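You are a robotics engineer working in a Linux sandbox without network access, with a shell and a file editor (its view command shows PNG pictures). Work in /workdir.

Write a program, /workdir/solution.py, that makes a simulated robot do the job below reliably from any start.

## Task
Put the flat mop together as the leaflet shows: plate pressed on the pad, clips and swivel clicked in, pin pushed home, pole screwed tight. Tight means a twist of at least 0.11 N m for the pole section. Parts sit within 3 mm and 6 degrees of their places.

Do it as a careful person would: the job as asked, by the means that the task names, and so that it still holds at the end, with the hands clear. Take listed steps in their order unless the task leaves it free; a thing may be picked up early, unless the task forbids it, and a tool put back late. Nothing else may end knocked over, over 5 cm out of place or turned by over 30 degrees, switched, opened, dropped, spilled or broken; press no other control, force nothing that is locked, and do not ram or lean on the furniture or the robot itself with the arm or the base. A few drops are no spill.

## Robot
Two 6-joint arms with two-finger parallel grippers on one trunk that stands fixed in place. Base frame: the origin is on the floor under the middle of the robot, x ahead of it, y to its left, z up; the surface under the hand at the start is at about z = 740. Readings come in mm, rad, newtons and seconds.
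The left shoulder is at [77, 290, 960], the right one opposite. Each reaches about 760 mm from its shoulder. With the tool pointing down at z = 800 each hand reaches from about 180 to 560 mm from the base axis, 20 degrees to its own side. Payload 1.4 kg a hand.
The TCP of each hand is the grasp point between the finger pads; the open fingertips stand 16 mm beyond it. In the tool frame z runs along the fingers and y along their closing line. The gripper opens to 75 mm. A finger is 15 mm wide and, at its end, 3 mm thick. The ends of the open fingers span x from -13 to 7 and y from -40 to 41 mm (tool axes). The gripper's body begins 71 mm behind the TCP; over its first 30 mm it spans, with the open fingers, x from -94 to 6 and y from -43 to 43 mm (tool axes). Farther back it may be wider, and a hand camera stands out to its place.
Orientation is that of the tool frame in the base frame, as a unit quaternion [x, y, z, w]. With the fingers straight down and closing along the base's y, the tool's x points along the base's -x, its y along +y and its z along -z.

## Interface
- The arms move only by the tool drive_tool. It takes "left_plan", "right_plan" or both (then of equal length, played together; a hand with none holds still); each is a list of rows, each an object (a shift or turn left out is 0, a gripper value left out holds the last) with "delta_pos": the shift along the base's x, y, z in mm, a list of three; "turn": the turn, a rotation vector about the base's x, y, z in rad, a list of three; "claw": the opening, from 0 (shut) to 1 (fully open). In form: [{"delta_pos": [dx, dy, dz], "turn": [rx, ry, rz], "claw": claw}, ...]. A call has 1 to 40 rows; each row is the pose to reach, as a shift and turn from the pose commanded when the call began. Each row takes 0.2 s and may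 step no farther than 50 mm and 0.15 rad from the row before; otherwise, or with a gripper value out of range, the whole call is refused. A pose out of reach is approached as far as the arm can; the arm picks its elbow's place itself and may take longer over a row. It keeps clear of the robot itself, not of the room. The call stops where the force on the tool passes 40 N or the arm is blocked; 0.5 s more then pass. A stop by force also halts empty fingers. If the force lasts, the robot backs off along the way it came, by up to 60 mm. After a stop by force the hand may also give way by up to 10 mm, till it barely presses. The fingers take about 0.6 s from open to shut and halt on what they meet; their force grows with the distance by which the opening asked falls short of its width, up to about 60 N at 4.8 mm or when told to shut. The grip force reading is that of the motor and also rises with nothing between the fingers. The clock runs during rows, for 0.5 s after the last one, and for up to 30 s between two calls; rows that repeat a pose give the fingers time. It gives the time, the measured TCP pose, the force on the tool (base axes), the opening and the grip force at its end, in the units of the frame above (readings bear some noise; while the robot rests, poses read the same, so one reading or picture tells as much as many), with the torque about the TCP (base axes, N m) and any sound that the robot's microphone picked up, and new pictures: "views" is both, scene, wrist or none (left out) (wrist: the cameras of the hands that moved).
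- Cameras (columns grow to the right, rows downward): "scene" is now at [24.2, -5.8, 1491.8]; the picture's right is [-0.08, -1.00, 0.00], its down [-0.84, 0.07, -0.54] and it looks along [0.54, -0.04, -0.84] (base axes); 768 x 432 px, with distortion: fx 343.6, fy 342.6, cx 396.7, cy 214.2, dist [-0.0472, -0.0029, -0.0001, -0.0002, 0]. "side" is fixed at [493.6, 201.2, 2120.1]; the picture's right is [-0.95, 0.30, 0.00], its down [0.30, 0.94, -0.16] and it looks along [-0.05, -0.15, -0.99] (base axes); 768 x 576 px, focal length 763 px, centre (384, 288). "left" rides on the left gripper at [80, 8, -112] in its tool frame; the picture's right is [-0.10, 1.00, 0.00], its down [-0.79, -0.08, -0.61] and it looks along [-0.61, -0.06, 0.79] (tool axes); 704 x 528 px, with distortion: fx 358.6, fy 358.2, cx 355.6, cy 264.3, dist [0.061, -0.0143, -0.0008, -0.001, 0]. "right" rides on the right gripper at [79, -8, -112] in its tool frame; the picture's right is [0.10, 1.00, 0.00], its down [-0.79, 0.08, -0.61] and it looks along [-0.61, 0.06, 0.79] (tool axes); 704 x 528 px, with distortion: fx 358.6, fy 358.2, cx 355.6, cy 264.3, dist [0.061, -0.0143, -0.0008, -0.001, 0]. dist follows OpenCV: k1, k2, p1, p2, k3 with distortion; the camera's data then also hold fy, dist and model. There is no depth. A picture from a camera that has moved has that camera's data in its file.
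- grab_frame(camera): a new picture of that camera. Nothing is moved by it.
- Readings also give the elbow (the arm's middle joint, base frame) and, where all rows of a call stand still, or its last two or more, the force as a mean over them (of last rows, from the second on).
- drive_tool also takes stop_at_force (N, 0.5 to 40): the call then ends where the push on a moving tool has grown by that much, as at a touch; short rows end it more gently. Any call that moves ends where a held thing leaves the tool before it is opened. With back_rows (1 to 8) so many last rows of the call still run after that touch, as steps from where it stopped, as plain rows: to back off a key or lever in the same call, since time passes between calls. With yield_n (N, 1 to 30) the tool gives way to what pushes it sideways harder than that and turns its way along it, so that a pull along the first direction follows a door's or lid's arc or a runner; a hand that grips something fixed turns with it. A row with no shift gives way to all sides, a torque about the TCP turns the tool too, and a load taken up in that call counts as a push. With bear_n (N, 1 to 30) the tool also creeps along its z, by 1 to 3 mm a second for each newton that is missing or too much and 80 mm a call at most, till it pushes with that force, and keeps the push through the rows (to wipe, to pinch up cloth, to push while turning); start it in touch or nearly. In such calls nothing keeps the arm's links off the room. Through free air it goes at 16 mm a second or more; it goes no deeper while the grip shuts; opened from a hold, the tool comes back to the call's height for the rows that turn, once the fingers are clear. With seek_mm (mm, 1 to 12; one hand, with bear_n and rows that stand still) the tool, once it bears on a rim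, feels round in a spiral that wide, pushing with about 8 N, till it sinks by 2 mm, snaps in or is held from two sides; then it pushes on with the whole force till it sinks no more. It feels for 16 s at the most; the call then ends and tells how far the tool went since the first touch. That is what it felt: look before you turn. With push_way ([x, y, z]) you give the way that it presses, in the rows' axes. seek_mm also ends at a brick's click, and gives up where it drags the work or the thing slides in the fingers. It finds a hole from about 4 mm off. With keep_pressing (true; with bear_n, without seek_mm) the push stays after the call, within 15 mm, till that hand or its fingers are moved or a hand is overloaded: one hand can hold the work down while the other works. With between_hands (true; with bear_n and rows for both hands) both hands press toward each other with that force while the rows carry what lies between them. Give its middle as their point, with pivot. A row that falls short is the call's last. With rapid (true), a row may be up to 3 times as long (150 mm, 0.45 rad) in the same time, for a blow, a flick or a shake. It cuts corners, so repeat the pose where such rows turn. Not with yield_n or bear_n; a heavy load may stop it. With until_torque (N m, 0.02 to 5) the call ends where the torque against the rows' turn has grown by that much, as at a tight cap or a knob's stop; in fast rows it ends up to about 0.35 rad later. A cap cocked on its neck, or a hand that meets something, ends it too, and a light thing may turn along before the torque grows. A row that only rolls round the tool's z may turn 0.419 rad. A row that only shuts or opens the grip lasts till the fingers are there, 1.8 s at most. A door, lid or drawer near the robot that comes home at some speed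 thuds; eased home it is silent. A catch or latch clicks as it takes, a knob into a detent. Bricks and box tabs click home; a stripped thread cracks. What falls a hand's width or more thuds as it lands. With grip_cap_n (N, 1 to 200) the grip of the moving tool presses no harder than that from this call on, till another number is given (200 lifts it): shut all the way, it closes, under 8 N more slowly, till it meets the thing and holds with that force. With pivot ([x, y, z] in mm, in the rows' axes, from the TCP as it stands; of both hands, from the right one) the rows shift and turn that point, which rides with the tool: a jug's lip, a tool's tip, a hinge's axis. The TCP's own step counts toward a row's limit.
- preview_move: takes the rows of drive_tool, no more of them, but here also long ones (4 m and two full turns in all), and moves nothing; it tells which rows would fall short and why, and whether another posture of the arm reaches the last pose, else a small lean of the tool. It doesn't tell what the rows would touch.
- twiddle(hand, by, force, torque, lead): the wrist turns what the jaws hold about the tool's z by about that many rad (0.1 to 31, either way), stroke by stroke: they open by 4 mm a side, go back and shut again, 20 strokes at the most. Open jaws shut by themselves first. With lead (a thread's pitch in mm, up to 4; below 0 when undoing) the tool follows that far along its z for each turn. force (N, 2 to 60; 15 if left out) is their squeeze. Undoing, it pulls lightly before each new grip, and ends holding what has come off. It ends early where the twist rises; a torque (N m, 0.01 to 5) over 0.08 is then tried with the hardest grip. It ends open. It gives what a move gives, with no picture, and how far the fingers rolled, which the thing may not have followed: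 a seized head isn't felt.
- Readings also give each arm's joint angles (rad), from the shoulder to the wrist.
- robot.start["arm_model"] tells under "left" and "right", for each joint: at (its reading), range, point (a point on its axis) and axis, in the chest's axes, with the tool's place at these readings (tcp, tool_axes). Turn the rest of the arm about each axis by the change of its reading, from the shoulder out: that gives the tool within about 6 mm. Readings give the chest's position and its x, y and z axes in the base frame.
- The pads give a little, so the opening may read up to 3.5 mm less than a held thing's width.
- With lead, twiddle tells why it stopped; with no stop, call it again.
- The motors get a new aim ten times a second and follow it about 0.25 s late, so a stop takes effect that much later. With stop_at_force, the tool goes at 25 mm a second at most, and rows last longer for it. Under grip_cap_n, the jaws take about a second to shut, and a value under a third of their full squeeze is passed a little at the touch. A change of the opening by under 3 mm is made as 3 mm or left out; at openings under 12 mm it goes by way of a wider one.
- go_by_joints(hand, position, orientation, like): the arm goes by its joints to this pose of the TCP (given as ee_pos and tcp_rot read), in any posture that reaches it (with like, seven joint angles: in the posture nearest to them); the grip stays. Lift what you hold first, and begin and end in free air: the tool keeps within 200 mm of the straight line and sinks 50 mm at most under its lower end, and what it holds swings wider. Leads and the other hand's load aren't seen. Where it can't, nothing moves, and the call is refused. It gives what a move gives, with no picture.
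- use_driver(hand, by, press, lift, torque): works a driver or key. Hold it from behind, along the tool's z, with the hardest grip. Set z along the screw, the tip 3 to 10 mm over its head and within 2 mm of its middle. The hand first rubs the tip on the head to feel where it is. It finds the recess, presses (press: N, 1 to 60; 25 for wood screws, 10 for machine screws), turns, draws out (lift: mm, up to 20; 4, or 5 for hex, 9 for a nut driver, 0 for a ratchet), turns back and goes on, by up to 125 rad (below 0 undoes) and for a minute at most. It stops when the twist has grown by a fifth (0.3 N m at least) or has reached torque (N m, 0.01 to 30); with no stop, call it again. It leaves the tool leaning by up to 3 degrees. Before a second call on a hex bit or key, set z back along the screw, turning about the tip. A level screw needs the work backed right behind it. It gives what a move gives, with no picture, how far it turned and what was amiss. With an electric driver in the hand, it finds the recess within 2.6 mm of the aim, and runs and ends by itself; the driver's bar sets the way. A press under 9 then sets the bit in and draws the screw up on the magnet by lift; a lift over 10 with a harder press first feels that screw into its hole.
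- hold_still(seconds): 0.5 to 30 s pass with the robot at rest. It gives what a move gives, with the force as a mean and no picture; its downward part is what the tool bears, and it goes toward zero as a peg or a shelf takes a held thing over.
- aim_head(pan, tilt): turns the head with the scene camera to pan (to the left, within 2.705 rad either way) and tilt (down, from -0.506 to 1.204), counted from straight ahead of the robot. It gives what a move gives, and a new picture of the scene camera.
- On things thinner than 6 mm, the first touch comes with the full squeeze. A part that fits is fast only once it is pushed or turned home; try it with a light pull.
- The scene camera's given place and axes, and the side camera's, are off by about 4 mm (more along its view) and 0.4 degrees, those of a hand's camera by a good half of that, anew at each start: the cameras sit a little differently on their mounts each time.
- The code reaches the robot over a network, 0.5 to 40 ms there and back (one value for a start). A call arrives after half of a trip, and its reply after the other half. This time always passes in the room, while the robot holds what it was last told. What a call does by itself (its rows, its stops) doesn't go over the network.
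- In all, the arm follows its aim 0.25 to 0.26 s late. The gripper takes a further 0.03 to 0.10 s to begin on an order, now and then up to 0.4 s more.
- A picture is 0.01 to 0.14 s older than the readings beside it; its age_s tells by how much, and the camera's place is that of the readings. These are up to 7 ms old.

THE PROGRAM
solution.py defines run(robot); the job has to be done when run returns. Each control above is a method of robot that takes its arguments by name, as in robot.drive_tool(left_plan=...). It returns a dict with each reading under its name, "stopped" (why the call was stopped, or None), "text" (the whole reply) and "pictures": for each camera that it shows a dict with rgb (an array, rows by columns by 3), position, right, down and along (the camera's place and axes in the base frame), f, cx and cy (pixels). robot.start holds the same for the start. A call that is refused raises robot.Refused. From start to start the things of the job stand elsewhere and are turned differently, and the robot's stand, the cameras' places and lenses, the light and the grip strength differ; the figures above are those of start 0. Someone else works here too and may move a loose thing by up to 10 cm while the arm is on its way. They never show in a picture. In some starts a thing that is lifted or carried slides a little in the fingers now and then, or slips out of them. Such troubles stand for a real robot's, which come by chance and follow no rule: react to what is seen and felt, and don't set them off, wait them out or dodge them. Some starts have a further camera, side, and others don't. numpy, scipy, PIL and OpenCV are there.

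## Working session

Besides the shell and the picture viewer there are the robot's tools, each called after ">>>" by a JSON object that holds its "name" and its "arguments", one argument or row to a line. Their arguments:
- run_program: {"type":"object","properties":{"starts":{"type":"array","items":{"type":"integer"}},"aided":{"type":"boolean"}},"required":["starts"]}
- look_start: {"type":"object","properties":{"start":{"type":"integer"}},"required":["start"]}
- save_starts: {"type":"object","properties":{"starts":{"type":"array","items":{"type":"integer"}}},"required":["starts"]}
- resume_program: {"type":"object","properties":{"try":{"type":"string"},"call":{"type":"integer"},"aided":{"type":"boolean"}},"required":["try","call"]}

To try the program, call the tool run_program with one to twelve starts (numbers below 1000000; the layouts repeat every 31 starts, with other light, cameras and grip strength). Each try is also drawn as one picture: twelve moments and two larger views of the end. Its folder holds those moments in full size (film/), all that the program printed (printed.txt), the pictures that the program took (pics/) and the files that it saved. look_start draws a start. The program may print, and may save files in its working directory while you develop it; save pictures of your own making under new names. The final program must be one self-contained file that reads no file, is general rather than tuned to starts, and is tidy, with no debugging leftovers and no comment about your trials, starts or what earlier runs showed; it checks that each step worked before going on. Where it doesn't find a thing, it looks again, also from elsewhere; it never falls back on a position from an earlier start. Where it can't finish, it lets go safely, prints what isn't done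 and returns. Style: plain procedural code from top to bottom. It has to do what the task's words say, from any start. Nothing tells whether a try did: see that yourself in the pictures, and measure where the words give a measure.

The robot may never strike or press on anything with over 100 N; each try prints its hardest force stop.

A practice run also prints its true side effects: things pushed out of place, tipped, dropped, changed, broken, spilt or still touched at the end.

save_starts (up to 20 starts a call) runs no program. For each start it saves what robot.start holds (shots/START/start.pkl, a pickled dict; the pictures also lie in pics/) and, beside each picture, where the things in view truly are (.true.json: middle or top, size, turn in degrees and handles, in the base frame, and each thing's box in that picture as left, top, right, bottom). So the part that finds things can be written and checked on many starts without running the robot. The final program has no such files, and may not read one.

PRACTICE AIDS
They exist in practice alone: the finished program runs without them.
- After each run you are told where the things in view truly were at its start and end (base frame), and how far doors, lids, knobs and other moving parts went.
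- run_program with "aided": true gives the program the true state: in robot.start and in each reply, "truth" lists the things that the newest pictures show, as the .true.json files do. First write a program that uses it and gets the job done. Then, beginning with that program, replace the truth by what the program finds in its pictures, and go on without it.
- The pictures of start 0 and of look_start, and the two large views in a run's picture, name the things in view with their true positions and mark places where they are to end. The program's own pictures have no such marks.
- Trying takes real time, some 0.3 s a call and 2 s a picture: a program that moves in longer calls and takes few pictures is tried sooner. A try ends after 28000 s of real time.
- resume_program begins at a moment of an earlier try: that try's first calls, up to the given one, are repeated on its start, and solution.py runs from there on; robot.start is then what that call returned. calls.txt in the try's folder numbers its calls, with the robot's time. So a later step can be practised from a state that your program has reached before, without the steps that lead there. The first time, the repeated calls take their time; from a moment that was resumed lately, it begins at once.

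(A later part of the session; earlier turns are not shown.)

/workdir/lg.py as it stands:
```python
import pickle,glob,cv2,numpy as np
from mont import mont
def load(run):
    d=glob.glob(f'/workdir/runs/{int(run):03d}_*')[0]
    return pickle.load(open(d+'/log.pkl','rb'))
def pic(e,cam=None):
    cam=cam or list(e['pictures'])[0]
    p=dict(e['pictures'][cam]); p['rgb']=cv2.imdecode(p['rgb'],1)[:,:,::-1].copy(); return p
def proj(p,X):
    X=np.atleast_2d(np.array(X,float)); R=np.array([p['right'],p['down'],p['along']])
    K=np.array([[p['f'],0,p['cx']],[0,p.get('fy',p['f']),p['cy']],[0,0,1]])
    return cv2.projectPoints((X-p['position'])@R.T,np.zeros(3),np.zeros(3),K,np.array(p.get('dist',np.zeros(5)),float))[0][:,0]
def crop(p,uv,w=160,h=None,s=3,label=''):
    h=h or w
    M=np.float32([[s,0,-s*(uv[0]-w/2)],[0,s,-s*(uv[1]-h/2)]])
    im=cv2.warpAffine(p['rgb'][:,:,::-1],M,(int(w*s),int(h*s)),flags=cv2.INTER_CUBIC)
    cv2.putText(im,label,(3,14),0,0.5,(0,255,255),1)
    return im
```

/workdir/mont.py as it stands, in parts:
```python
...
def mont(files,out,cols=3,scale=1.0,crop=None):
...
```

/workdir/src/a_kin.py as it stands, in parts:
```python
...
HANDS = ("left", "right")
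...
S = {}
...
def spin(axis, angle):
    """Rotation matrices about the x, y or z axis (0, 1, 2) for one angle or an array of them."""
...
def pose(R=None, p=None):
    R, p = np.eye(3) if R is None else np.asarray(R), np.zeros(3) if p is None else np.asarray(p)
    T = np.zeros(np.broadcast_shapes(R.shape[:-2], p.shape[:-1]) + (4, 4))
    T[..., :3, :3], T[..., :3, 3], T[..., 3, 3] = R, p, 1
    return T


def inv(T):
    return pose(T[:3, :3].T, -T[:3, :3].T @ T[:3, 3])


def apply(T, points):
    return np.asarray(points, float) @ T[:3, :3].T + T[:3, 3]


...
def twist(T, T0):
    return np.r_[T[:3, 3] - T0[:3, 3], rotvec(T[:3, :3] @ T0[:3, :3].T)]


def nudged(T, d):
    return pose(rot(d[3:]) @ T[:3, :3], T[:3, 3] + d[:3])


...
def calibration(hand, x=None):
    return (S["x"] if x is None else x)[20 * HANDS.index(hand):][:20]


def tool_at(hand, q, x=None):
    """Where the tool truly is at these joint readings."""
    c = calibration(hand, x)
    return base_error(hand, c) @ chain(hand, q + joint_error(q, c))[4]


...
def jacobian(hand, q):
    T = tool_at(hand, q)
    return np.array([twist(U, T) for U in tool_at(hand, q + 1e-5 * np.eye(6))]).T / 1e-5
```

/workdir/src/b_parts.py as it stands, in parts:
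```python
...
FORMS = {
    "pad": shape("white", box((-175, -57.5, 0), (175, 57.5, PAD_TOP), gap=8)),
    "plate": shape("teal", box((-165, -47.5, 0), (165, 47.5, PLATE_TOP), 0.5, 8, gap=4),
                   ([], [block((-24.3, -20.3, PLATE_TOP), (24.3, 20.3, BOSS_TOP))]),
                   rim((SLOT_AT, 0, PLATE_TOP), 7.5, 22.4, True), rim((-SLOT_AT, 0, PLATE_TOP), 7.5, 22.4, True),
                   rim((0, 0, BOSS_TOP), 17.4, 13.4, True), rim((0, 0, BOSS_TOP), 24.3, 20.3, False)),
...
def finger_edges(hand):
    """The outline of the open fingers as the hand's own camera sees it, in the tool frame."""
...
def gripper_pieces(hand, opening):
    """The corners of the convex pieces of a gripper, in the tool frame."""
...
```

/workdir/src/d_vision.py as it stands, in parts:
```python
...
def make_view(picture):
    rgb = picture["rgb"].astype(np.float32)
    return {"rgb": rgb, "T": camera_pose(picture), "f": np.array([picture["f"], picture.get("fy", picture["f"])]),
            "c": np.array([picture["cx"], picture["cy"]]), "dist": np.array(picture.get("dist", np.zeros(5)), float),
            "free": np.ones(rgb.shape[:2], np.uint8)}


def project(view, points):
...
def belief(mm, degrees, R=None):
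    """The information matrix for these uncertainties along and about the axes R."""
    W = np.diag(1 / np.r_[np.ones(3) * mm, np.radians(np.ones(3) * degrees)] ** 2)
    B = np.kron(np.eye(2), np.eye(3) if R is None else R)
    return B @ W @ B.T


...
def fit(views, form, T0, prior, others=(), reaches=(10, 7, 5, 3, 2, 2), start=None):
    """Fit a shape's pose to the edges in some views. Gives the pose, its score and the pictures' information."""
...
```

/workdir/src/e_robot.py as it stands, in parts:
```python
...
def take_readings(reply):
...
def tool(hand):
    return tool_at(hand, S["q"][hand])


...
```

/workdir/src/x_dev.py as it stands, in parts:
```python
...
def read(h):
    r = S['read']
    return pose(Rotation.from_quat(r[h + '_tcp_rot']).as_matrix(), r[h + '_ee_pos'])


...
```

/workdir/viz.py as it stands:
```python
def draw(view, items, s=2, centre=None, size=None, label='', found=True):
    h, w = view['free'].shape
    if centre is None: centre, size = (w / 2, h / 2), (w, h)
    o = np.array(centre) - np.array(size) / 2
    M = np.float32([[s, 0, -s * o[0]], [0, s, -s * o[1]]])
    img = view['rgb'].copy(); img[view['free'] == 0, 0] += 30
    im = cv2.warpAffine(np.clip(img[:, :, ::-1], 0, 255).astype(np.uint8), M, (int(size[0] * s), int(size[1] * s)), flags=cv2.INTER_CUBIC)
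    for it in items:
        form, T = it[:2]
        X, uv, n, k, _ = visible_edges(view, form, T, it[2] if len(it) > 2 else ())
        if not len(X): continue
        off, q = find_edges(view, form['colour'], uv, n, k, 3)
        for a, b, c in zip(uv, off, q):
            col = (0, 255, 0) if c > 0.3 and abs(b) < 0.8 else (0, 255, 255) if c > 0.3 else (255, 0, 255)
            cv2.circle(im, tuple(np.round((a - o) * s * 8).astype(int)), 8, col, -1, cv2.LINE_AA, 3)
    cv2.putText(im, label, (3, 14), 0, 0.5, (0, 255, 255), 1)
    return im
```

```bash
cd /workdir; ls runs; ls runs/008_start0; cat k4.py; cat g2.py
```

```text
002_start1
004_start13
005_start21
006_start21
007_start2
008_start0
008_start12
008_start5
008_start7
calls.txt
film
film.png
log.pkl
pics
printed.txt
solution.py
exec(open('k1.py').read().rsplit('if __name__',1)[0])
L=load(7);h='left'
def jac(hand,q):
    P,A,T=axes(hand,q); return np.array([np.r_[np.cross(a,T[:3,3]-p),a] for p,a in zip(P,A)]).T
T0=L[2]['cmd'][h]
for i,e in enumerate(L):
    if i<2 or (18<i<35 and i%2) or (2<i<19 and 0): continue
    q=np.delete(e[h+'_joint angles'],2); qc=ik(h,e['cmd'][h],-.3); J=jac(h,q)
    tau=J.T@np.r_[np.array(e[h+'_contact_force'])/1e3,e[h+'_wrist_torque']]
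    print(i,(e['tag'] or '')[:4],(e['cmd'][h][:3,3]-T0[:3,3]).round(1),(np.array(e[h+'_ee_pos'])-T0[:3,3]).round(1),'dq',np.degrees(qc-q).round(1),*(('tau',tau.round(2),'Fz',e[h+'_contact_force'][2]) if i>60 else ()))
exec(open('g1.py').read().split("if __name__")[0]); exec(open('geo.py').read())
L=load(6); out=pickle.load(open('g1.pkl','rb'));obs=[]
for i,h,r,C in out:
    v=make_view(pic(L[i],h)); handmask(v); obs.append([v,r['T'],belief(25,5),()])
names='t sx sw sl bx by px py hx hy bz'.split()
G1=refine_geometry(plate_shape,G,names,obs,fixed=('hx','bz'))
G1=refine_geometry(plate_shape,G,names,obs,fixed=('hx','bz','ob','rb'))
form=plate_shape(G1);res=[]
for (i,h,_,_),o in zip(out,obs):
    r=fit([o[0]],form,o[1],belief(50,10),reaches=(3,2,2))
    res.append((h,np.delete(L[max(i-1,0)][h+'_joint angles'],2),L[max(i-1,0)],o[0]['T'],r))
pickle.dump(res,open('g2.pkl','wb'))
print(np.sqrt(np.diag(np.linalg.inv(res[5][4]['info']))))
```

View /workdir/runs/008_start0/film.png

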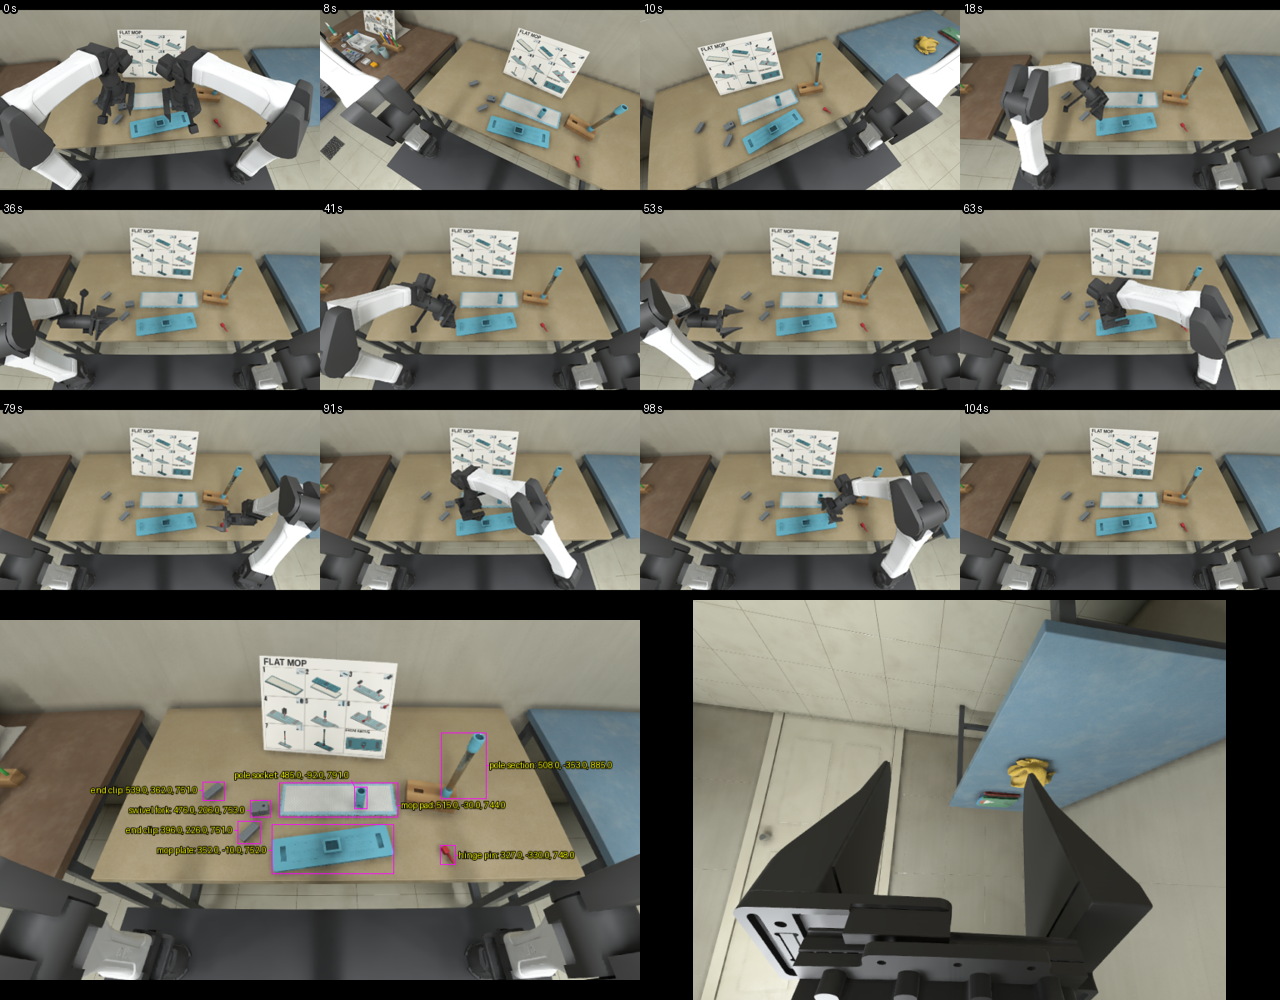

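```bash
cd /workdir; cat > dev.py <<'EOF'
import sys,pickle,glob
for f in ('a_kin','b_shapes','b_parts','c_plan','d_vision','e_robot','x_dog','x_log'):
    exec(open(f'/workdir/src/{f}.py').read())
from lg import pic,crop
from mont import mont
exec(open('/workdir/viz.py').read())
def load(run,start=None):
    d=glob.glob(f'/workdir/runs/{int(run):03d}_start{"*" if start is None else start}')[0]
    return pickle.load(open(d+'/log.pkl','rb'))
def restore(e):
    S.clear(); S.update(pickle.loads(pickle.dumps(e['S']))); take_readings(e)
EOF
cat mont.py
cat > c1.py <<'EOF'
exec(open('dev.py').read())
def mask(view,hand,T,opening):
    for p in gripper_pieces(hand,opening):
        uv=project(view,apply(T,p)); cv2.fillConvexPoly(view['free'],cv2.convexHull(uv.round().astype(np.int32)),0)
    view['free']=cv2.erode(view['free'],np.ones((7,7),np.uint8))
run=int(sys.argv[1]); out={}
for s in map(int,sys.argv[2:]):
    L=load(run,s); res=[]; ims=[]; mounts={}
    for h in HANDS:
        fits=[]
        for e in L:
            if e['call']=='grab_frame' and h in e['pictures']:
                restore(e); v=make_view(pic(e,h)); v['T']=S['mount'][h]
                r=fit([v],finger_edges(h),np.eye(4),belief(2.2,0.25),reaches=(14,14,10,7,5,3,2,2)); fits.append(np.r_[twist(r['T'],np.eye(4))*(1,1,1,57.3,57.3,57.3),r['score']])
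        fits=np.array(fits); m=np.median(fits,0); print(s,h,'mount',m,'sd',fits.std(0))
        mounts[h]=inv(nudged(np.eye(4),m[:6]/(1,1,1,57.3,57.3,57.3)))@S['mount'][h]
    for e in L:
        if e['call']=='grab_frame':
            h=list(e['pictures'])[0]; restore(e); v=make_view(pic(e,h)); T=tool(h); v['T']=T@mounts[h]; mask(v,h,T,75)
            best=None; P0=S['at']['plate']
            for k in range(12):
                st=P0 if k==0 else nudged(P0,np.r_[np.random.normal(0,8,3),np.random.normal(0,0.02,3)])
                r=fit([v],FORMS['plate'],P0,belief(25,5),reaches=(40,30,20,14,10,7,5,3,2,2),start=st)
                if best is None or r['score']>best['score']: best=r
                if best['score']>0.8: break
            res.append(dict(h=h,q=S['q'][h],C=inv(v['T'])@best['T'],info=best['info'],Tc=v['T'],score=best['score'],count=best['count'],mount=mounts[h],P0=P0))
            ims.append(draw(v,[(FORMS['plate'],best['T'])],0.5,label=f"{best['score']:.2f}"))
    print([round(r['score'],2) for r in res])
    pickle.dump(res,open(f'cal_{s}.pkl','wb'))
    cv2.imwrite('v/a.png',np.vstack([np.hstack(ims[i:i+5]) for i in range(0,20,5)]))
EOF
time python3 c1.py 8 0 5 12 7
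```

```text
import sys,cv2,numpy as np
def mont(files,out,cols=3,scale=1.0,crop=None):
    ims=[]
    for f in files:
        im=cv2.imread(f) if isinstance(f,str) else f
        if im is None: continue
        if crop: im=im[crop[1]:crop[3],crop[0]:crop[2]]
        im=cv2.resize(im,None,fx=scale,fy=scale,interpolation=cv2.INTER_CUBIC if scale>1 else cv2.INTER_AREA)
        if isinstance(f,str): cv2.putText(im,f[-32:],(3,12),cv2.FONT_HERSHEY_SIMPLEX,0.4,(0,255,255),1)
        ims.append(im)
    h=max(i.shape[0] for i in ims);w=max(i.shape[1] for i in ims)
    rows=(len(ims)+cols-1)//cols
    M=np.zeros((rows*h,cols*w,3),np.uint8)
    for k,i in enumerate(ims):
        M[k//cols*h:k//cols*h+i.shape[0],k%cols*w:k%cols*w+i.shape[1]]=i
    cv2.imwrite(out,M)
if __name__=='__main__':
    mont(sys.argv[4:],sys.argv[1],int(sys.argv[2]),float(sys.argv[3]))
0 left mount [-0.09 -1.6   0.93  0.14  0.15  0.13  0.92] sd [0.65 0.26 1.35 0.05 0.03 0.09 0.13]
0 right mount [-2.23 -0.93  1.8   0.1   0.14 -0.17  0.92] sd [0.09 0.02 0.01 0.03 0.04 0.05 0.07]
[np.float64(0.86), np.float64(0.9), np.float64(0.97), np.float64(0.87), np.float64(0.97), np.float64(0.94), np.float64(0.9), np.float64(0.97), np.float64(0.97), np.float64(0.93), np.float64(0.99), np.float64(0.91), np.float64(0.51), np.float64(0.97), np.float64(0.87), np.float64(0.98), np.float64(0.94), np.float64(0.96), np.float64(0.94), np.float64(0.91)]
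5 left mount [-2.23  0.33 -0.21  0.38 -0.17  0.04  0.92] sd [0.02 0.01 0.03 0.03 0.02 0.02 0.04]
5 right mount [ 1.75 -2.14 -0.35 -0.06 -0.07 -0.22  0.91] sd [0.08 0.02 0.05 0.02 0.03 0.05 0.07]
[np.float64(0.88), np.float64(0.98), np.float64(0.82), np.float64(0.95), np.float64(0.77), np.float64(0.89), np.float64(0.94), np.float64(0.93), np.float64(0.81), np.float64(0.94), np.float64(0.85), np.float64(0.73), np.float64(0.94), np.float64(0.79), np.float64(0.81), np.float64(0.84), np.float64(0.83), np.float64(0.95), np.float64(0.92), np.float64(0.85)]
12 left mount [-0.35  4.12 -2.93 -0.02 -0.05  0.06  0.92] sd [0.04 0.01 0.02 0.02 0.02 0.03 0.08]
12 right mount [-0.13 -1.63  0.24 -0.07  0.02 -0.16  0.75] sd [0.11 0.04 0.07 0.06 0.02 0.08 0.1 ]
[np.float64(0.86), np.float64(0.78), np.float64(0.91), np.float64(0.83), np.float64(0.92), np.float64(0.86), np.float64(0.85), np.float64(0.73), np.float64(0.89), np.float64(0.93), np.float64(0.83), np.float64(0.91), np.float64(0.84), np.float64(0.82), np.float64(0.84), np.float64(0.89), np.float64(0.87), np.float64(0.81), np.float64(0.83), np.float64(0.59)]
7 left mount [ 1.38 -3.03 -0.98 -0.16  0.2   0.1   0.89] sd [0.13 0.03 0.02 0.08 0.05 0.02 0.08]
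7 right mount [-2.23  0.59  3.03 -0.   -0.04 -0.14  0.92] sd [0.05 0.02 0.03 0.02 0.02 0.03 0.07]
[np.float64(0.96), np.float64(0.99), np.float64(0.98), np.float64(0.96), np.float64(0.95), np.float64(0.98), np.float64(0.91), np.float64(0.97), np.float64(0.97), np.float64(0.89), np.float64(0.87), np.float64(0.96), np.float64(0.96), np.float64(0.95), np.float64(0.9), np.float64(0.91), np.float64(0.98), np.float64(0.88), np.float64(0.92), np.float64(0.74)]
real	0m16.514s
user	0m16.009s
sys	0m0.195s
```

View /workdir/v/a.png

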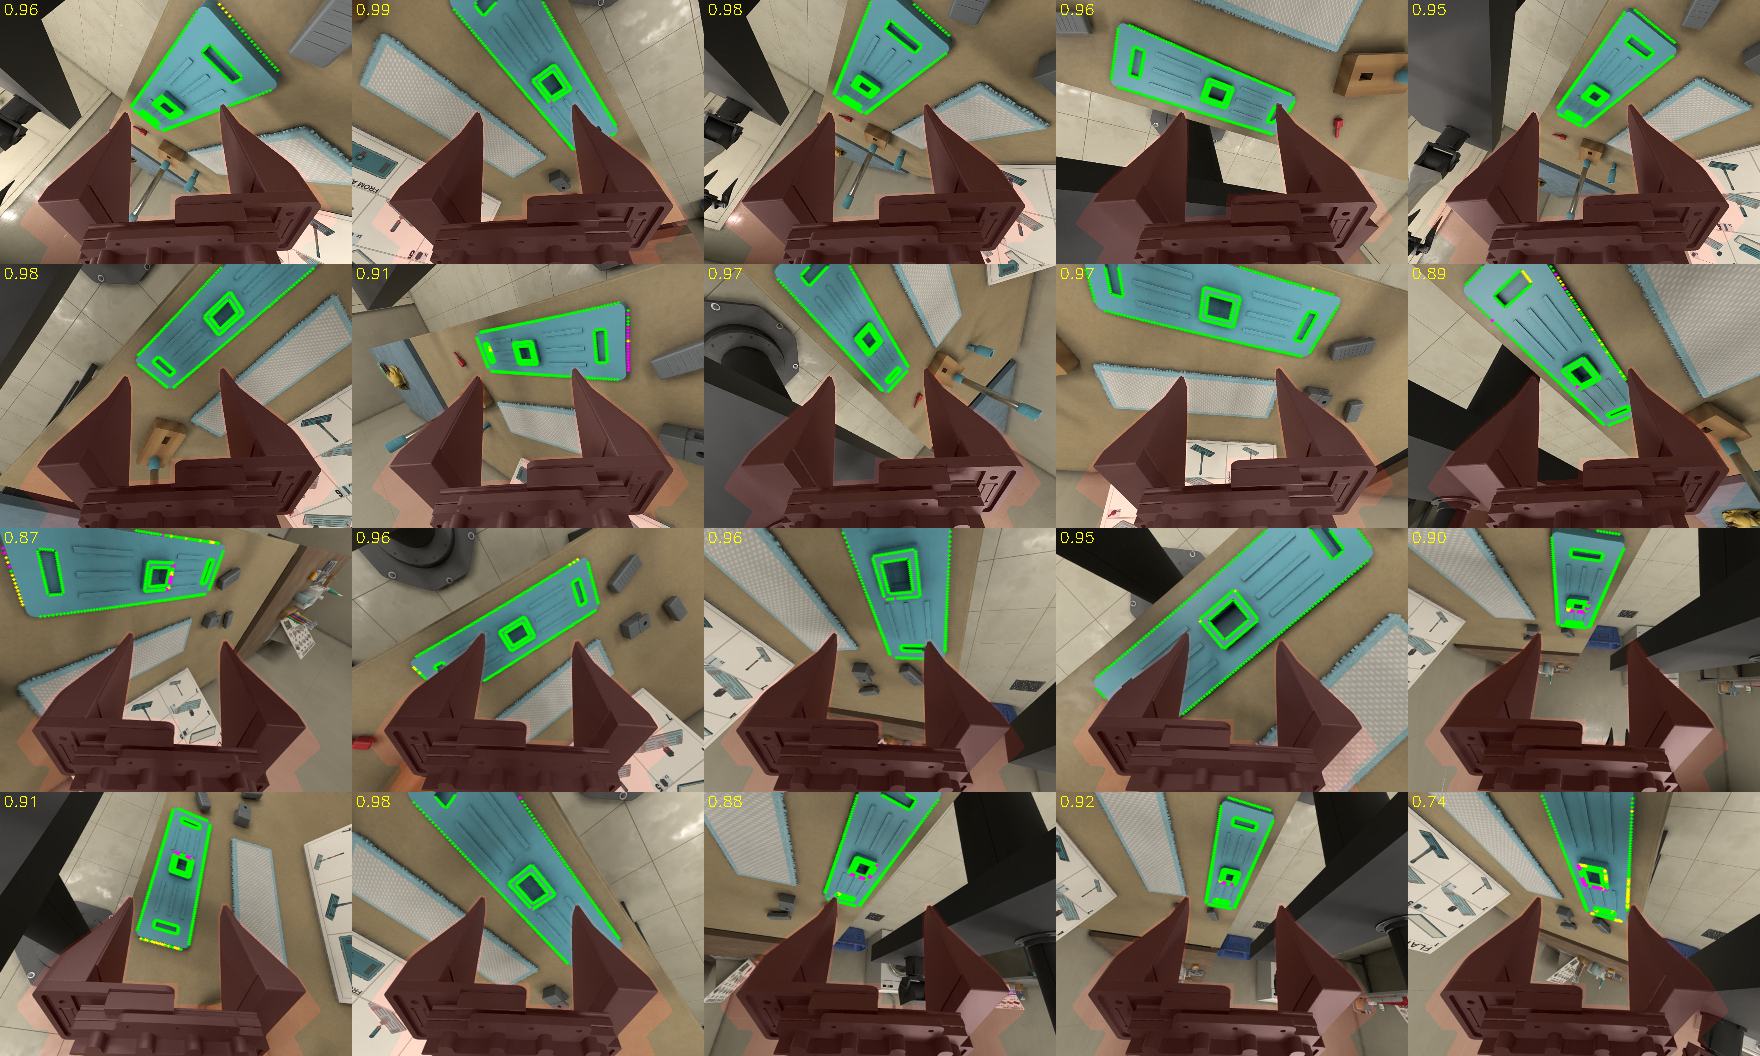

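```bash
cd /workdir; cat > c2.py <<'EOF'
exec(open('dev.py').read())
from scipy.optimize import least_squares
D=np.radians(1)
sig=np.r_[20,20,5,0.3*D,0.3*D,[4*D]*6,0.2*D,0.2*D,1.5*D,[0.3]*3,[0.05*D]*3]
scale=np.r_[1,1,1,[1/D]*11,1,1,1,[1/D]*3]
for s in map(int,sys.argv[1:]):
    res=[r for r in pickle.load(open(f'cal_{s}.pkl','rb')) if r['score']>0.7]
    def errs(x):
        out=[]
        for r in res:
            c=calibration(r['h'],x); T=nudged(np.eye(4),c[14:20])
            Pl=tool_at(r['h'],r['q'],x)@T@r['mount']@r['C']
            P=pose(spin(2,x[40])@r['P0'][:3,:3],r['P0'][:3,3])
            Ttrue=P@inv(r['C'])@inv(r['mount'])@inv(T)
            d=twist(Ttrue,tool_at(r['h'],r['q'],x)); 
            # covariance of tool pose from picture noise + joint noise
            Cp=np.linalg.inv(r['info'])*0.5**2; A=np.eye(6); a=Ttrue[:3,3]-P[:3,3]; A[:3,3:]=-np.array([[0,-a[2],a[1]],[a[2],0,-a[0]],[-a[1],a[0],0]])
            if 'W' not in r:
                S['x']=np.zeros(52); J=jacobian(r['h'],r['q']); C=A@Cp@A.T+J@np.diag((np.array([.15,.08,.08,.15,.15,.15])*D)**2)@J.T+np.diag([.3]*3+[0.05*D]*3)**2
                r['W']=np.linalg.cholesky(np.linalg.inv(C)).T; r['J']=J
            out.append(d)
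        return np.array(out)
    def f(x):
        e=errs(x); return np.r_[np.concatenate([r['W']@d for r,d in zip(res,e)]),x[:20]/sig,x[20:40]/sig,x[40]/(0.3*D),(x[:3]-x[20:23])/1.5]
    o=least_squares(f,np.zeros(41),x_scale=np.r_[sig,sig,D]); x=o.x; e=errs(x)
    print(s,'rms',np.sqrt((e**2).mean(0))*(1,1,1,57,57,57),'chi',np.sqrt((o.fun[:6*len(res)]**2).mean()))
    print('  L',(x[:20]*scale)[:14]); print('  R',(x[20:40]*scale)[:14])
    print('  joint resid',np.degrees(np.array([np.linalg.solve(r['J'],d) for r,d in zip(res,e)]).std(0)))
EOF
time python3 c2.py 0 5 12 7
```

```text
0 rms [0.97 0.54 0.6  0.15 0.26 0.17] chi 0.8707809814982914
  L [ 2.08 -5.02  1.53  0.01 -0.53 -0.3   0.39  0.72  0.14  1.03 -1.99  0.04  0.02  0.79]
  R [ 0.24 -4.36  2.05 -0.28 -0.26  0.52 -0.13  0.65 -1.66 -0.96 -0.28  0.04 -0.02  0.72]
  joint resid [0.21 0.28 0.46 0.39 0.22 0.15]
5 rms [0.98 0.88 0.83 0.11 0.28 0.16] chi 0.9104991082173548
  L [-0.61 -1.52  0.5   0.01 -0.21  0.03  0.5  -0.34  0.08  0.55 -0.67  0.05 -0.03  0.72]
  R [-0.19 -2.75  2.37  0.01 -0.53 -0.39  0.69  0.41 -0.99 -2.24 -2.15  0.03 -0.06  0.82]
  joint resid [0.19 0.41 0.55 0.48 0.13 0.14]
12 rms [1.19 0.77 1.03 0.19 0.3  0.19] chi 1.0466954001245197
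  L [ 6.82  1.11  0.56 -0.1  -0.77  0.47  0.44  0.93  0.22  1.09  1.97  0.04  0.14  0.64]
  R [ 6.51  3.03 -0.96 -0.14 -0.93 -0.2   0.63  0.38  1.33  0.37 -1.55  0.01  0.04  0.32]
  joint resid [0.3  0.35 0.37 0.31 0.31 0.17]
7 rms [1.66 1.48 1.62 0.23 0.4  0.16] chi 1.6761196337466213
  L [ 0.38 -5.01  3.04  0.02 -0.25  1.19  0.14  0.89 -1.13  4.08 -2.11  0.05  0.11  0.71]
  R [-0.56 -1.83  5.67  0.49  0.05 -0.03  0.58  0.84 -1.82 -0.44  0.13  0.1   0.16  1.33]
  joint resid [0.34 0.51 0.63 0.95 0.33 0.19]
real	0m7.994s
user	0m9.475s
sys	0m0.088s
```

```bash
cd /workdir; cat >> c2.py <<'EOF'
    if len(sys.argv)==2:
        for r,d in zip(res,e):
            q=r['q']; print(r['h'][0],np.degrees(q).round(0),'pitch',np.degrees(q[1]+q[2]+q[3]-np.pi).round(0),'res',d*(1,1,1,57,57,57),'j',np.degrees(np.linalg.solve(r['J'],d)),round(r['score'],2))
EOF
python3 c2.py 7; python3 c2.py 12
```

```text
7 rms [1.66 1.48 1.62 0.23 0.4  0.16] chi 1.6761196337466213
  L [ 0.38 -5.01  3.04  0.02 -0.25  1.19  0.14  0.89 -1.13  4.08 -2.11  0.05  0.11  0.71]
  R [-0.56 -1.83  5.67  0.49  0.05 -0.03  0.58  0.84 -1.82 -0.44  0.13  0.1   0.16  1.33]
  joint resid [0.34 0.51 0.63 0.95 0.33 0.19]
l [ -2.  26. 114.  53.  46. -52.] pitch 14.0 res [ 1.34  0.89 -0.77 -0.11 -0.19  0.29] j [-0.25  0.14 -0.01 -0.31 -0.12  0.01] 0.96
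l [37. 23. 90. 65. 87. 98.] pitch -2.0 res [ 0.71  1.67 -0.13  0.2   0.2   0.09] j [-0.25  0.14 -0.2   0.35  0.03 -0.16] 0.99
l [ -9.  22. 109.  62.  46. -62.] pitch 13.0 res [ 0.61 -0.8  -0.52 -0.21 -0.15  0.02] j [ 0.05  0.07  0.09 -0.29 -0.24  0.03] 0.98
l [  40.    0.  111.   53.   90. -107.] pitch -16.0 res [-1.95  0.35 -0.18 -0.11 -0.44  0.03] j [ 0.31 -0.69  0.9  -0.61  0.29  0.28] 0.96
l [ -3.  -1. 115.  72.  58. -54.] pitch 5.0 res [-0.15 -0.72  0.74 -0.01  0.16 -0.12] j [ 0.18  0.09 -0.23  0.26 -0.01  0.06] 0.95
l [53. 32. 69. 80. 91. 19.] pitch 2.0 res [1.33 0.56 0.74 0.26 0.24 0.23] j [-0.23  0.47 -0.84  0.72 -0.03 -0.01] 0.98
l [ -5.  23. 105.  70.  48. -21.] pitch 18.0 res [ 0.38 -0.73  0.32  0.15  0.03 -0.06] j [ 0.2  -0.01 -0.15  0.    0.1   0.24] 0.91
l [ 44. -42. 142.  45.  93. -73.] pitch -35.0 res [ 1.35 -0.62  1.3  -0.01  0.26 -0.06] j [-0.43  0.58 -0.6   0.19 -0.44 -0.3 ] 0.97
l [32. 20. 92. 65. 90. 55.] pitch -2.0 res [-1.02  0.22  0.19  0.28 -0.01 -0.21] j [ 0.18 -0.07  0.03  0.18  0.24 -0.05] 0.97
l [ 26.  20. 102.  57.  77. -88.] pitch -1.0 res [-1.01 -0.35 -0.03  0.02 -0.22 -0.13] j [ 0.18 -0.32  0.46 -0.34  0.12  0.05] 0.89
r [ 29.  13. 118.  21.  55.  30.] pitch -29.0 res [ 2.49  0.39 -0.23  0.18 -0.35  0.1 ] j [-0.15  0.34 -0.29 -0.29 -0.11 -0.27] 0.87
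r [45. 25. 92. 50. 72. 77.] pitch -13.0 res [ 1.9   0.2  -0.62 -0.26  0.04 -0.22] j [-0.1   0.42 -0.55  0.32  0.18  0.08] 0.96
r [ 58.  35.  88.  33.  96. -15.] pitch -24.0 res [ 2.36  0.67 -1.7   0.28 -0.13  0.03] j [-0.23  0.26  0.06 -0.65 -0.14 -0.23] 0.96
r [35. 64. 55. 72. 58. 76.] pitch 11.0 res [ 0.12 -0.12  1.33 -0.09 -0.46  0.01] j [ 0.06 -0.57  0.56 -0.4   0.32  0.14] 0.95
r [ 13.   7. 116.  50.  48. -78.] pitch -6.0 res [-0.85  1.58 -0.96  0.24 -0.11  0.14] j [ 0.22 -0.12  0.45 -0.59 -0.2   0.13] 0.9
r [  4.  15. 131.  33.  31.  80.] pitch -1.0 res [ 1.08  0.41 -0.32  0.16  0.24  0.03] j [ 0.04  0.44 -0.34  0.11 -0.18  0.03] 0.91
r [ 59.  57.  47.  78. 100.  14.] pitch 2.0 res [ 1.17 -2.78  0.34  0.05  0.33 -0.22] j [-0.41 -0.48  0.82 -0.26 -0.3  -0.21] 0.98
r [ 30.  22.  89.  66.  62. -80.] pitch -3.0 res [-3.12  0.59  1.57 -0.34 -0.46  0.18] j [ 0.56 -0.82  0.7  -0.29  0.55  0.39] 0.88
r [ 21.   9.  89.  75.  66. -77.] pitch -7.0 res [-3.82  1.69 -1.34  0.18 -0.19  0.18] j [ 0.46 -0.94  1.44 -0.87 -0.07  0.32] 0.92
r [ 57.   5. 136.  -2.  96. -26.] pitch -40.0 res [ 0.42 -4.8   6.17 -0.58  1.42 -0.33] j [-0.95 -1.29 -1.26  3.83 -1.07  0.08] 0.74
12 rms [1.19 0.77 1.03 0.19 0.3  0.19] chi 1.0466954001245197
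  L [ 6.82  1.11  0.56 -0.1  -0.77  0.47  0.44  0.93  0.22  1.09  1.97  0.04  0.14  0.64]
  R [ 6.51  3.03 -0.96 -0.14 -0.93 -0.2   0.63  0.38  1.33  0.37 -1.55  0.01  0.04  0.32]
  joint resid [0.3  0.35 0.37 0.31 0.31 0.17]
l [ -8.  30. 107.  76.  43. -14.] pitch 33.0 res [ 0.93  0.45 -0.24 -0.14  0.25  0.11] j [-0.12  0.4  -0.35  0.27 -0.09 -0.09] 0.86
l [-11.  39. 116.  53.  32.  80.] pitch 27.0 res [-0.24 -0.96  1.07  0.11 -0.11 -0.29] j [ 0.21 -0.21 -0.09  0.23  0.12 -0.07] 0.78
l [ 12.  26. 104.  63.  45.  70.] pitch 13.0 res [ 0.01  0.29  0.04  0.08 -0.27  0.1 ] j [-0.02 -0.28  0.26 -0.34  0.11  0.15] 0.91
l [ 19.  43.  95.  58.  43. 103.] pitch 16.0 res [ 0.41  0.99  0.15  0.11 -0.33  0.17] j [-0.12 -0.34  0.39 -0.44  0.19  0.16] 0.83
l [ 27.  21. 103.  55.  55.   7.] pitch -1.0 res [ 1.29  0.49 -0.19  0.05  0.47  0.21] j [-0.25  0.51 -0.53  0.49 -0.16 -0.04] 0.92
l [ 20. -21. 134.  51.  63. -68.] pitch -17.0 res [-0.22 -0.77  0.35 -0.18 -0.   -0.15] j [ 0.07 -0.03 -0.02  0.   -0.19 -0.04] 0.86
l [ -2.  10. 117.  71.  47. -56.] pitch 18.0 res [ 0.7  -0.77 -0.22 -0.16  0.26 -0.19] j [ 0.13  0.5  -0.37  0.24 -0.13 -0.14] 0.85
l [ 36.  16. 123.  33.  60. -79.] pitch -8.0 res [-0.09  0.39 -0.04  0.15 -0.18  0.11] j [ 0.08 -0.15  0.18 -0.17  0.25  0.18] 0.73
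l [ 15.  12. 104.  65.  60. -56.] pitch 1.0 res [-1.2  -1.19  0.11 -0.09 -0.26 -0.19] j [ 0.27 -0.42  0.45 -0.36 -0.02  0.09] 0.89
l [46. 34. 85. 57. 77. 74.] pitch -3.0 res [ 1.08  0.9  -0.26  0.14  0.15  0.08] j [-0.2   0.21 -0.27  0.3  -0.01 -0.12] 0.93
r [ 51.  -3. 120.  42.  77. -41.] pitch -20.0 res [ 2.26 -0.54 -0.33  0.11  0.1  -0.23] j [-0.5   0.22 -0.12 -0.07 -0.23 -0.21] 0.83
r [ 75.  27. 100.  54. 112. -69.] pitch 1.0 res [ 1.33 -0.51 -0.5   0.03  0.07 -0.26] j [-0.26  0.08 -0.03 -0.06 -0.08 -0.  ] 0.91
r [ 23. -39. 146.  43.  70. -64.] pitch -31.0 res [ 0.5   0.18  1.05 -0.01  0.31  0.1 ] j [-0.19  0.49 -0.53  0.4  -0.25 -0.2 ] 0.84
r [ 22.  18. 115.  48.  49. -22.] pitch 0.0 res [0.81 0.75 0.21 0.02 0.1  0.04] j [ 0.05  0.26 -0.37  0.18 -0.06  0.01] 0.82
r [ 12.  -6. 115.  65.  63. -93.] pitch -6.0 res [-2.32  0.95 -0.82  0.23 -0.27  0.11] j [ 0.2  -0.72  0.89 -0.53 -0.16  0.11] 0.84
r [  59.   -2.  122.   39.   92. -108.] pitch -21.0 res [-0.5  -0.85 -0.47 -0.05 -0.17 -0.19] j [ 0.14 -0.18  0.33 -0.19  0.28  0.24] 0.89
r [ 44.  11.  93.  69.  74. -90.] pitch -7.0 res [-2.69  1.21  3.98 -0.67 -0.9   0.44] j [ 1.02 -0.45 -0.35  0.49  1.17  0.46] 0.87
r [  3.  11. 116.  58.  48. -93.] pitch 5.0 res [-0.45  0.67  0.36  0.09 -0.22  0.22] j [ 0.1  -0.2   0.17 -0.08 -0.07 -0.17] 0.81
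r [ 31.   9. 113.  48.  66. -67.] pitch -10.0 res [-0.17 -0.69 -0.49  0.04 -0.06 -0.08] j [-0.09 -0.14  0.29 -0.22 -0.01 -0.01] 0.83
```

```bash
cd /workdir; sed -i 's/\[0.3\]\*3,\[0.05\*D\]\*3\]$/[2]*3,[1*D]*3]/; s/\[:14\]/[:20]/g; s/r\[.score.\]>0.7\]/r["score"]>0.76]/' c2.py; python3 c2.py 0 5 12 7
```

```text
0 rms [0.93 0.53 0.56 0.12 0.25 0.16] chi 0.8202295548135834
  L [ 1.54 -4.63  2.43 -0.04 -0.59 -0.34  0.56  0.59  0.21  1.09 -1.93  0.03  0.02  0.83 -0.75  0.08  1.23  0.13 -0.08  0.11]
  R [-0.31 -4.57  2.98 -0.28 -0.25  0.48  0.01  0.52 -1.66 -0.92 -0.27  0.02 -0.03  0.72 -0.11  0.26  0.7  -0.05 -0.13 -0.06]
  joint resid [0.2  0.26 0.43 0.38 0.19 0.13]
5 rms [1.07 0.86 0.74 0.08 0.27 0.15] chi 0.8411839803818586
  L [-0.87 -1.25  0.79 -0.01 -0.27  0.01  0.52 -0.33  0.04  0.54 -0.61  0.05 -0.04  0.76 -0.39  0.02  0.7  -0.01  0.14  0.02]
  R [-0.55 -3.02  2.3   0.03 -0.46 -0.41  0.78  0.14 -0.74 -2.14 -2.08  0.02 -0.06  0.65 -0.52  0.34  0.75 -0.   -0.17 -0.21]
  joint resid [0.18 0.41 0.54 0.45 0.13 0.13]
12 rms [0.98 0.72 1.05 0.18 0.3  0.18] chi 1.0122088310263848
  L [ 6.62  0.46 -0.23 -0.08 -0.65  0.4   0.3   0.81  0.49  1.15  1.71  0.05  0.18  0.49 -0.89  0.25 -0.19  0.12 -0.07 -0.17]
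  R [ 6.24  2.06 -0.95 -0.02 -0.91 -0.28  0.55  0.3   1.41  0.48 -1.58  0.01  0.02  0.4  -1.49 -0.15  1.57 -0.19  0.03 -0.07]
  joint resid [0.29 0.31 0.37 0.33 0.29 0.16]
7 rms [1.05 0.61 0.66 0.15 0.24 0.16] chi 0.8940264966884923
  L [-0.5  -3.5   1.13  0.01 -0.22  1.27  0.21  0.01 -0.34  4.07 -2.11  0.01  0.03  0.54 -1.28 -0.06  1.45 -0.29 -0.08  0.14]
  R [-1.17 -2.4   1.67 -0.17 -0.24 -0.26  0.04  0.2  -0.76 -1.02  0.22  0.02 -0.07  0.84 -1.07  0.57  2.2  -0.08 -0.03 -0.11]
  joint resid [0.27 0.31 0.43 0.34 0.26 0.17]
```

```bash
cd /workdir; cat > t1.py <<'EOF'
exec(open('dev.py').read())
c=[]
for s in (0,5,12,7):
    L=load(8,s); res=pickle.load(open(f'cal_{s}.pkl','rb')); k=0
    for e in L:
        if e['call']=='grab_frame':
            r=res[k]; k+=1; h=r['h']; restore(e); p=pic(e,h); v=make_view(p); v['T']=r['P0']@inv(r['C'])
            X=apply(S['at']['socket'],(0,0,42)); uv=project(v,X[None])[0]; d=np.linalg.norm(X-v['T'][:3,3])
            if 60<uv[0]<640 and 50<uv[1]<300 and (X-v['T'][:3,3])@v['T'][:3,2]>50: c.append((d,s,k,crop(p,uv,130*358/d,s=300/(130*358/d),label=f'{s} {k} {d:.0f}')[:298,:298]))
c.sort(key=lambda t:t[0]); mont([t[3] for t in c[:18]],'v/a.png',6)
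EOF
python3 t1.py; cat geo.py; cat g5.py
```

```text
def refine_geometry(make,G,names,obs,fixed=(),iters=4,sig=1.5):
    """obs: list of [view,T,prior,others]"""
    G=np.array(G,float); G0=G.copy()
    for it in range(iters):
        form=make(G); n=len(G)+2
        forms=[make(G+1e-3*np.eye(len(G))[k]) for k in range(len(G))]
        A=np.zeros((n,n));b=np.zeros(n);sc=[]
        for o in obs:
            v,T,prior,others=o[:4]
            r=fit([v],form,T,prior,others,reaches=(3,2,2)); T=o[1]=r['T']; sc.append(r['score'])
            X,uv,nn,k,idx=visible_edges(v,form,T,others)
            if len(X)<8: continue
            off,q=find_edges(v,form['colour'],uv,nn,k,2.5)
            J=edge_jacobian(v,X,nn,T[:3,3]); K=np.zeros((len(X),n))
            for j,f2 in enumerate(forms):
                if len(f2['core'])!=len(form['core']): continue
                out=J[:,:3]/np.linalg.norm(J[:,:3],axis=1)[:,None]
                d=(f2['core'][idx]-form['core'][idx])@T[:3,:3].T+out*(f2['radius'][idx]-form['radius'][idx])[:,None]
                K[:,j]=(J[:,:3]*d).sum(1)/1e-3
            K[:,-2]=k!=RIM; K[:,-1]=k==RIM
            w=q/(1+(off/0.9)**2)**2
            H=J.T@(J*w[:,None])+prior; C=J.T@(K*w[:,None])
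            A+=K.T@(K*w[:,None])-C.T@np.linalg.solve(H,C); b+=K.T@(w*off)-C.T@np.linalg.solve(H,J.T@(w*off))
        P=np.eye(n)/sig**2
        for k,nm in enumerate(names+['ob','rb']):
            if nm in fixed: P[k,k]=1e8
        d=np.linalg.solve(A+P,b-P@np.r_[G-G0,0,0]); G+=d[:-2]
    s=np.sqrt(np.diag(np.linalg.inv(A+P)))
    print(' '.join(f'{a}={g:.2f}±{e:.2f}' for a,g,e in zip(names+['ob','rb'],np.r_[G,d[-2:]],s)),'score',np.mean(sc).round(3),np.min(sc).round(2))
    return G
exec(open('g1.py').read().rsplit('if __name__',1)[0]); exec(open('geo.py').read())
def fork_shape(g):
    hx,hy,zb,zt,gap,hz,hr,b1,b2=g
    return shape('grey',box((-hx,-hy,0),(hx,hy,zb),b1),box((-hx,gap,zb),(hx,hy,zt),b2),box((-hx,-hy,zb),(hx,-gap,zt),b2),
        ring((0,hy,hz),EY,hr,RIM,16),ring((0,-hy,hz),-EY,hr,RIM,16))
def clip_shape(g):
    hx,hy,z0,z1,b=g
    return shape('grey',box((-hx,-hy,z0),(hx,hy,z1),b),([],[block((-7,-22,0),(7,22,z0))]))
def pin_shape(g):
    h,l,r,tip,b,b2=g
    return shape('red',box((-h,-l,-h),(h,0,h),b),cylinder((0,0,0),(0,tip,0),r,(0,1),b2))
def mask_of(v,colour):
    t=tint(cv2.GaussianBlur(v['rgb'],(0,0),1)); lo,hi=TINTS[colour]
    return ((t>lo)&(t<hi)&(v['free']>0)).astype(np.uint8)
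def centre_on(v,form,T):
    m=mask_of(v,form['colour']); n,lab,st,c=cv2.connectedComponentsWithStats(cv2.morphologyEx(m,cv2.MORPH_OPEN,np.ones((5,5))))
    P=apply(T,np.vstack([s['points'] for s in form['solids']])); u=project(v,[P.mean(0)])[0]
    k=1+np.argmin(np.linalg.norm(c[1:]-u,axis=1)+1e3*(st[1:,4]<400))
    a,b=unit(rays(v,[u])[0]),unit(rays(v,[c[k]])[0]); return turned(T,np.cross(a,b),v['T'][:3,3])
def collect(L,idx,form,Ts):
    obs=[]
    for i in idx:
        v=make_view(pic(L[i]))
        best=None
        for T in Ts:
            T=centre_on(v,form,T); r=fit([v],form,T,belief(15,5),reaches=(10,10,7,7,5,3,2,2))
            if best is None or r['score']>best['score']: best=r
        obs.append([v,best['T'],belief(15,5),()])
    return obs
def show(obs,form):
    return [draw(o[0],[(form,o[1])],2,project(o[0],[apply(o[1],form['core'].mean(0))])[0],(170,150)) for o in obs]
if __name__=='__main__':
    L=load(4); ims=[]
    g=[17,13,24,51,6.5,39,4.2,1.5,2]; R=rz(math.radians(-98))@rx(math.pi/2)
    Ts=[pose(Q,np.array([401,316,753])-Q@[0,0,25.5]) for Q in (R,rz(math.pi)@R)]
    obs=collect(L,(7,9,11,13,15,17),fork_shape(g),Ts)
    g=refine_geometry(fork_shape,g,'hx hy zb zt gap hz hr b1 b2'.split(),obs,fixed=('zt','ob','rb')); ims+=show(obs,fork_shape(g))
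    g=[13,31,10,22,2.5]
    obs=collect(L,(19,21,23,25),clip_shape(g),[pose(rz(math.radians(169)),(257,278,740))])+collect(L,(13,),clip_shape(g),[pose(rz(math.radians(-16)),(443,195,740))])
    g=refine_geometry(clip_shape,g,'hx hy z0 z1 b'.split(),obs,fixed=('hy','z1','ob','rb')); ims+=show(obs,clip_shape(g))
    g=[8,20,3.7,33,1.5,1.5]; R=rz(math.radians(109))
    obs=collect(L,(43,45,47,49),pin_shape(g),[pose(Q,np.array([314,-385,748])-Q@[0,6.5,0]) for Q in (R,rz(math.pi)@R)])
    g=refine_geometry(pin_shape,g,'h l r tip b b2'.split(),obs,fixed=('h','ob','rb')); ims+=show(obs,pin_shape(g))
    mont(ims,'v/a.png',4)
```

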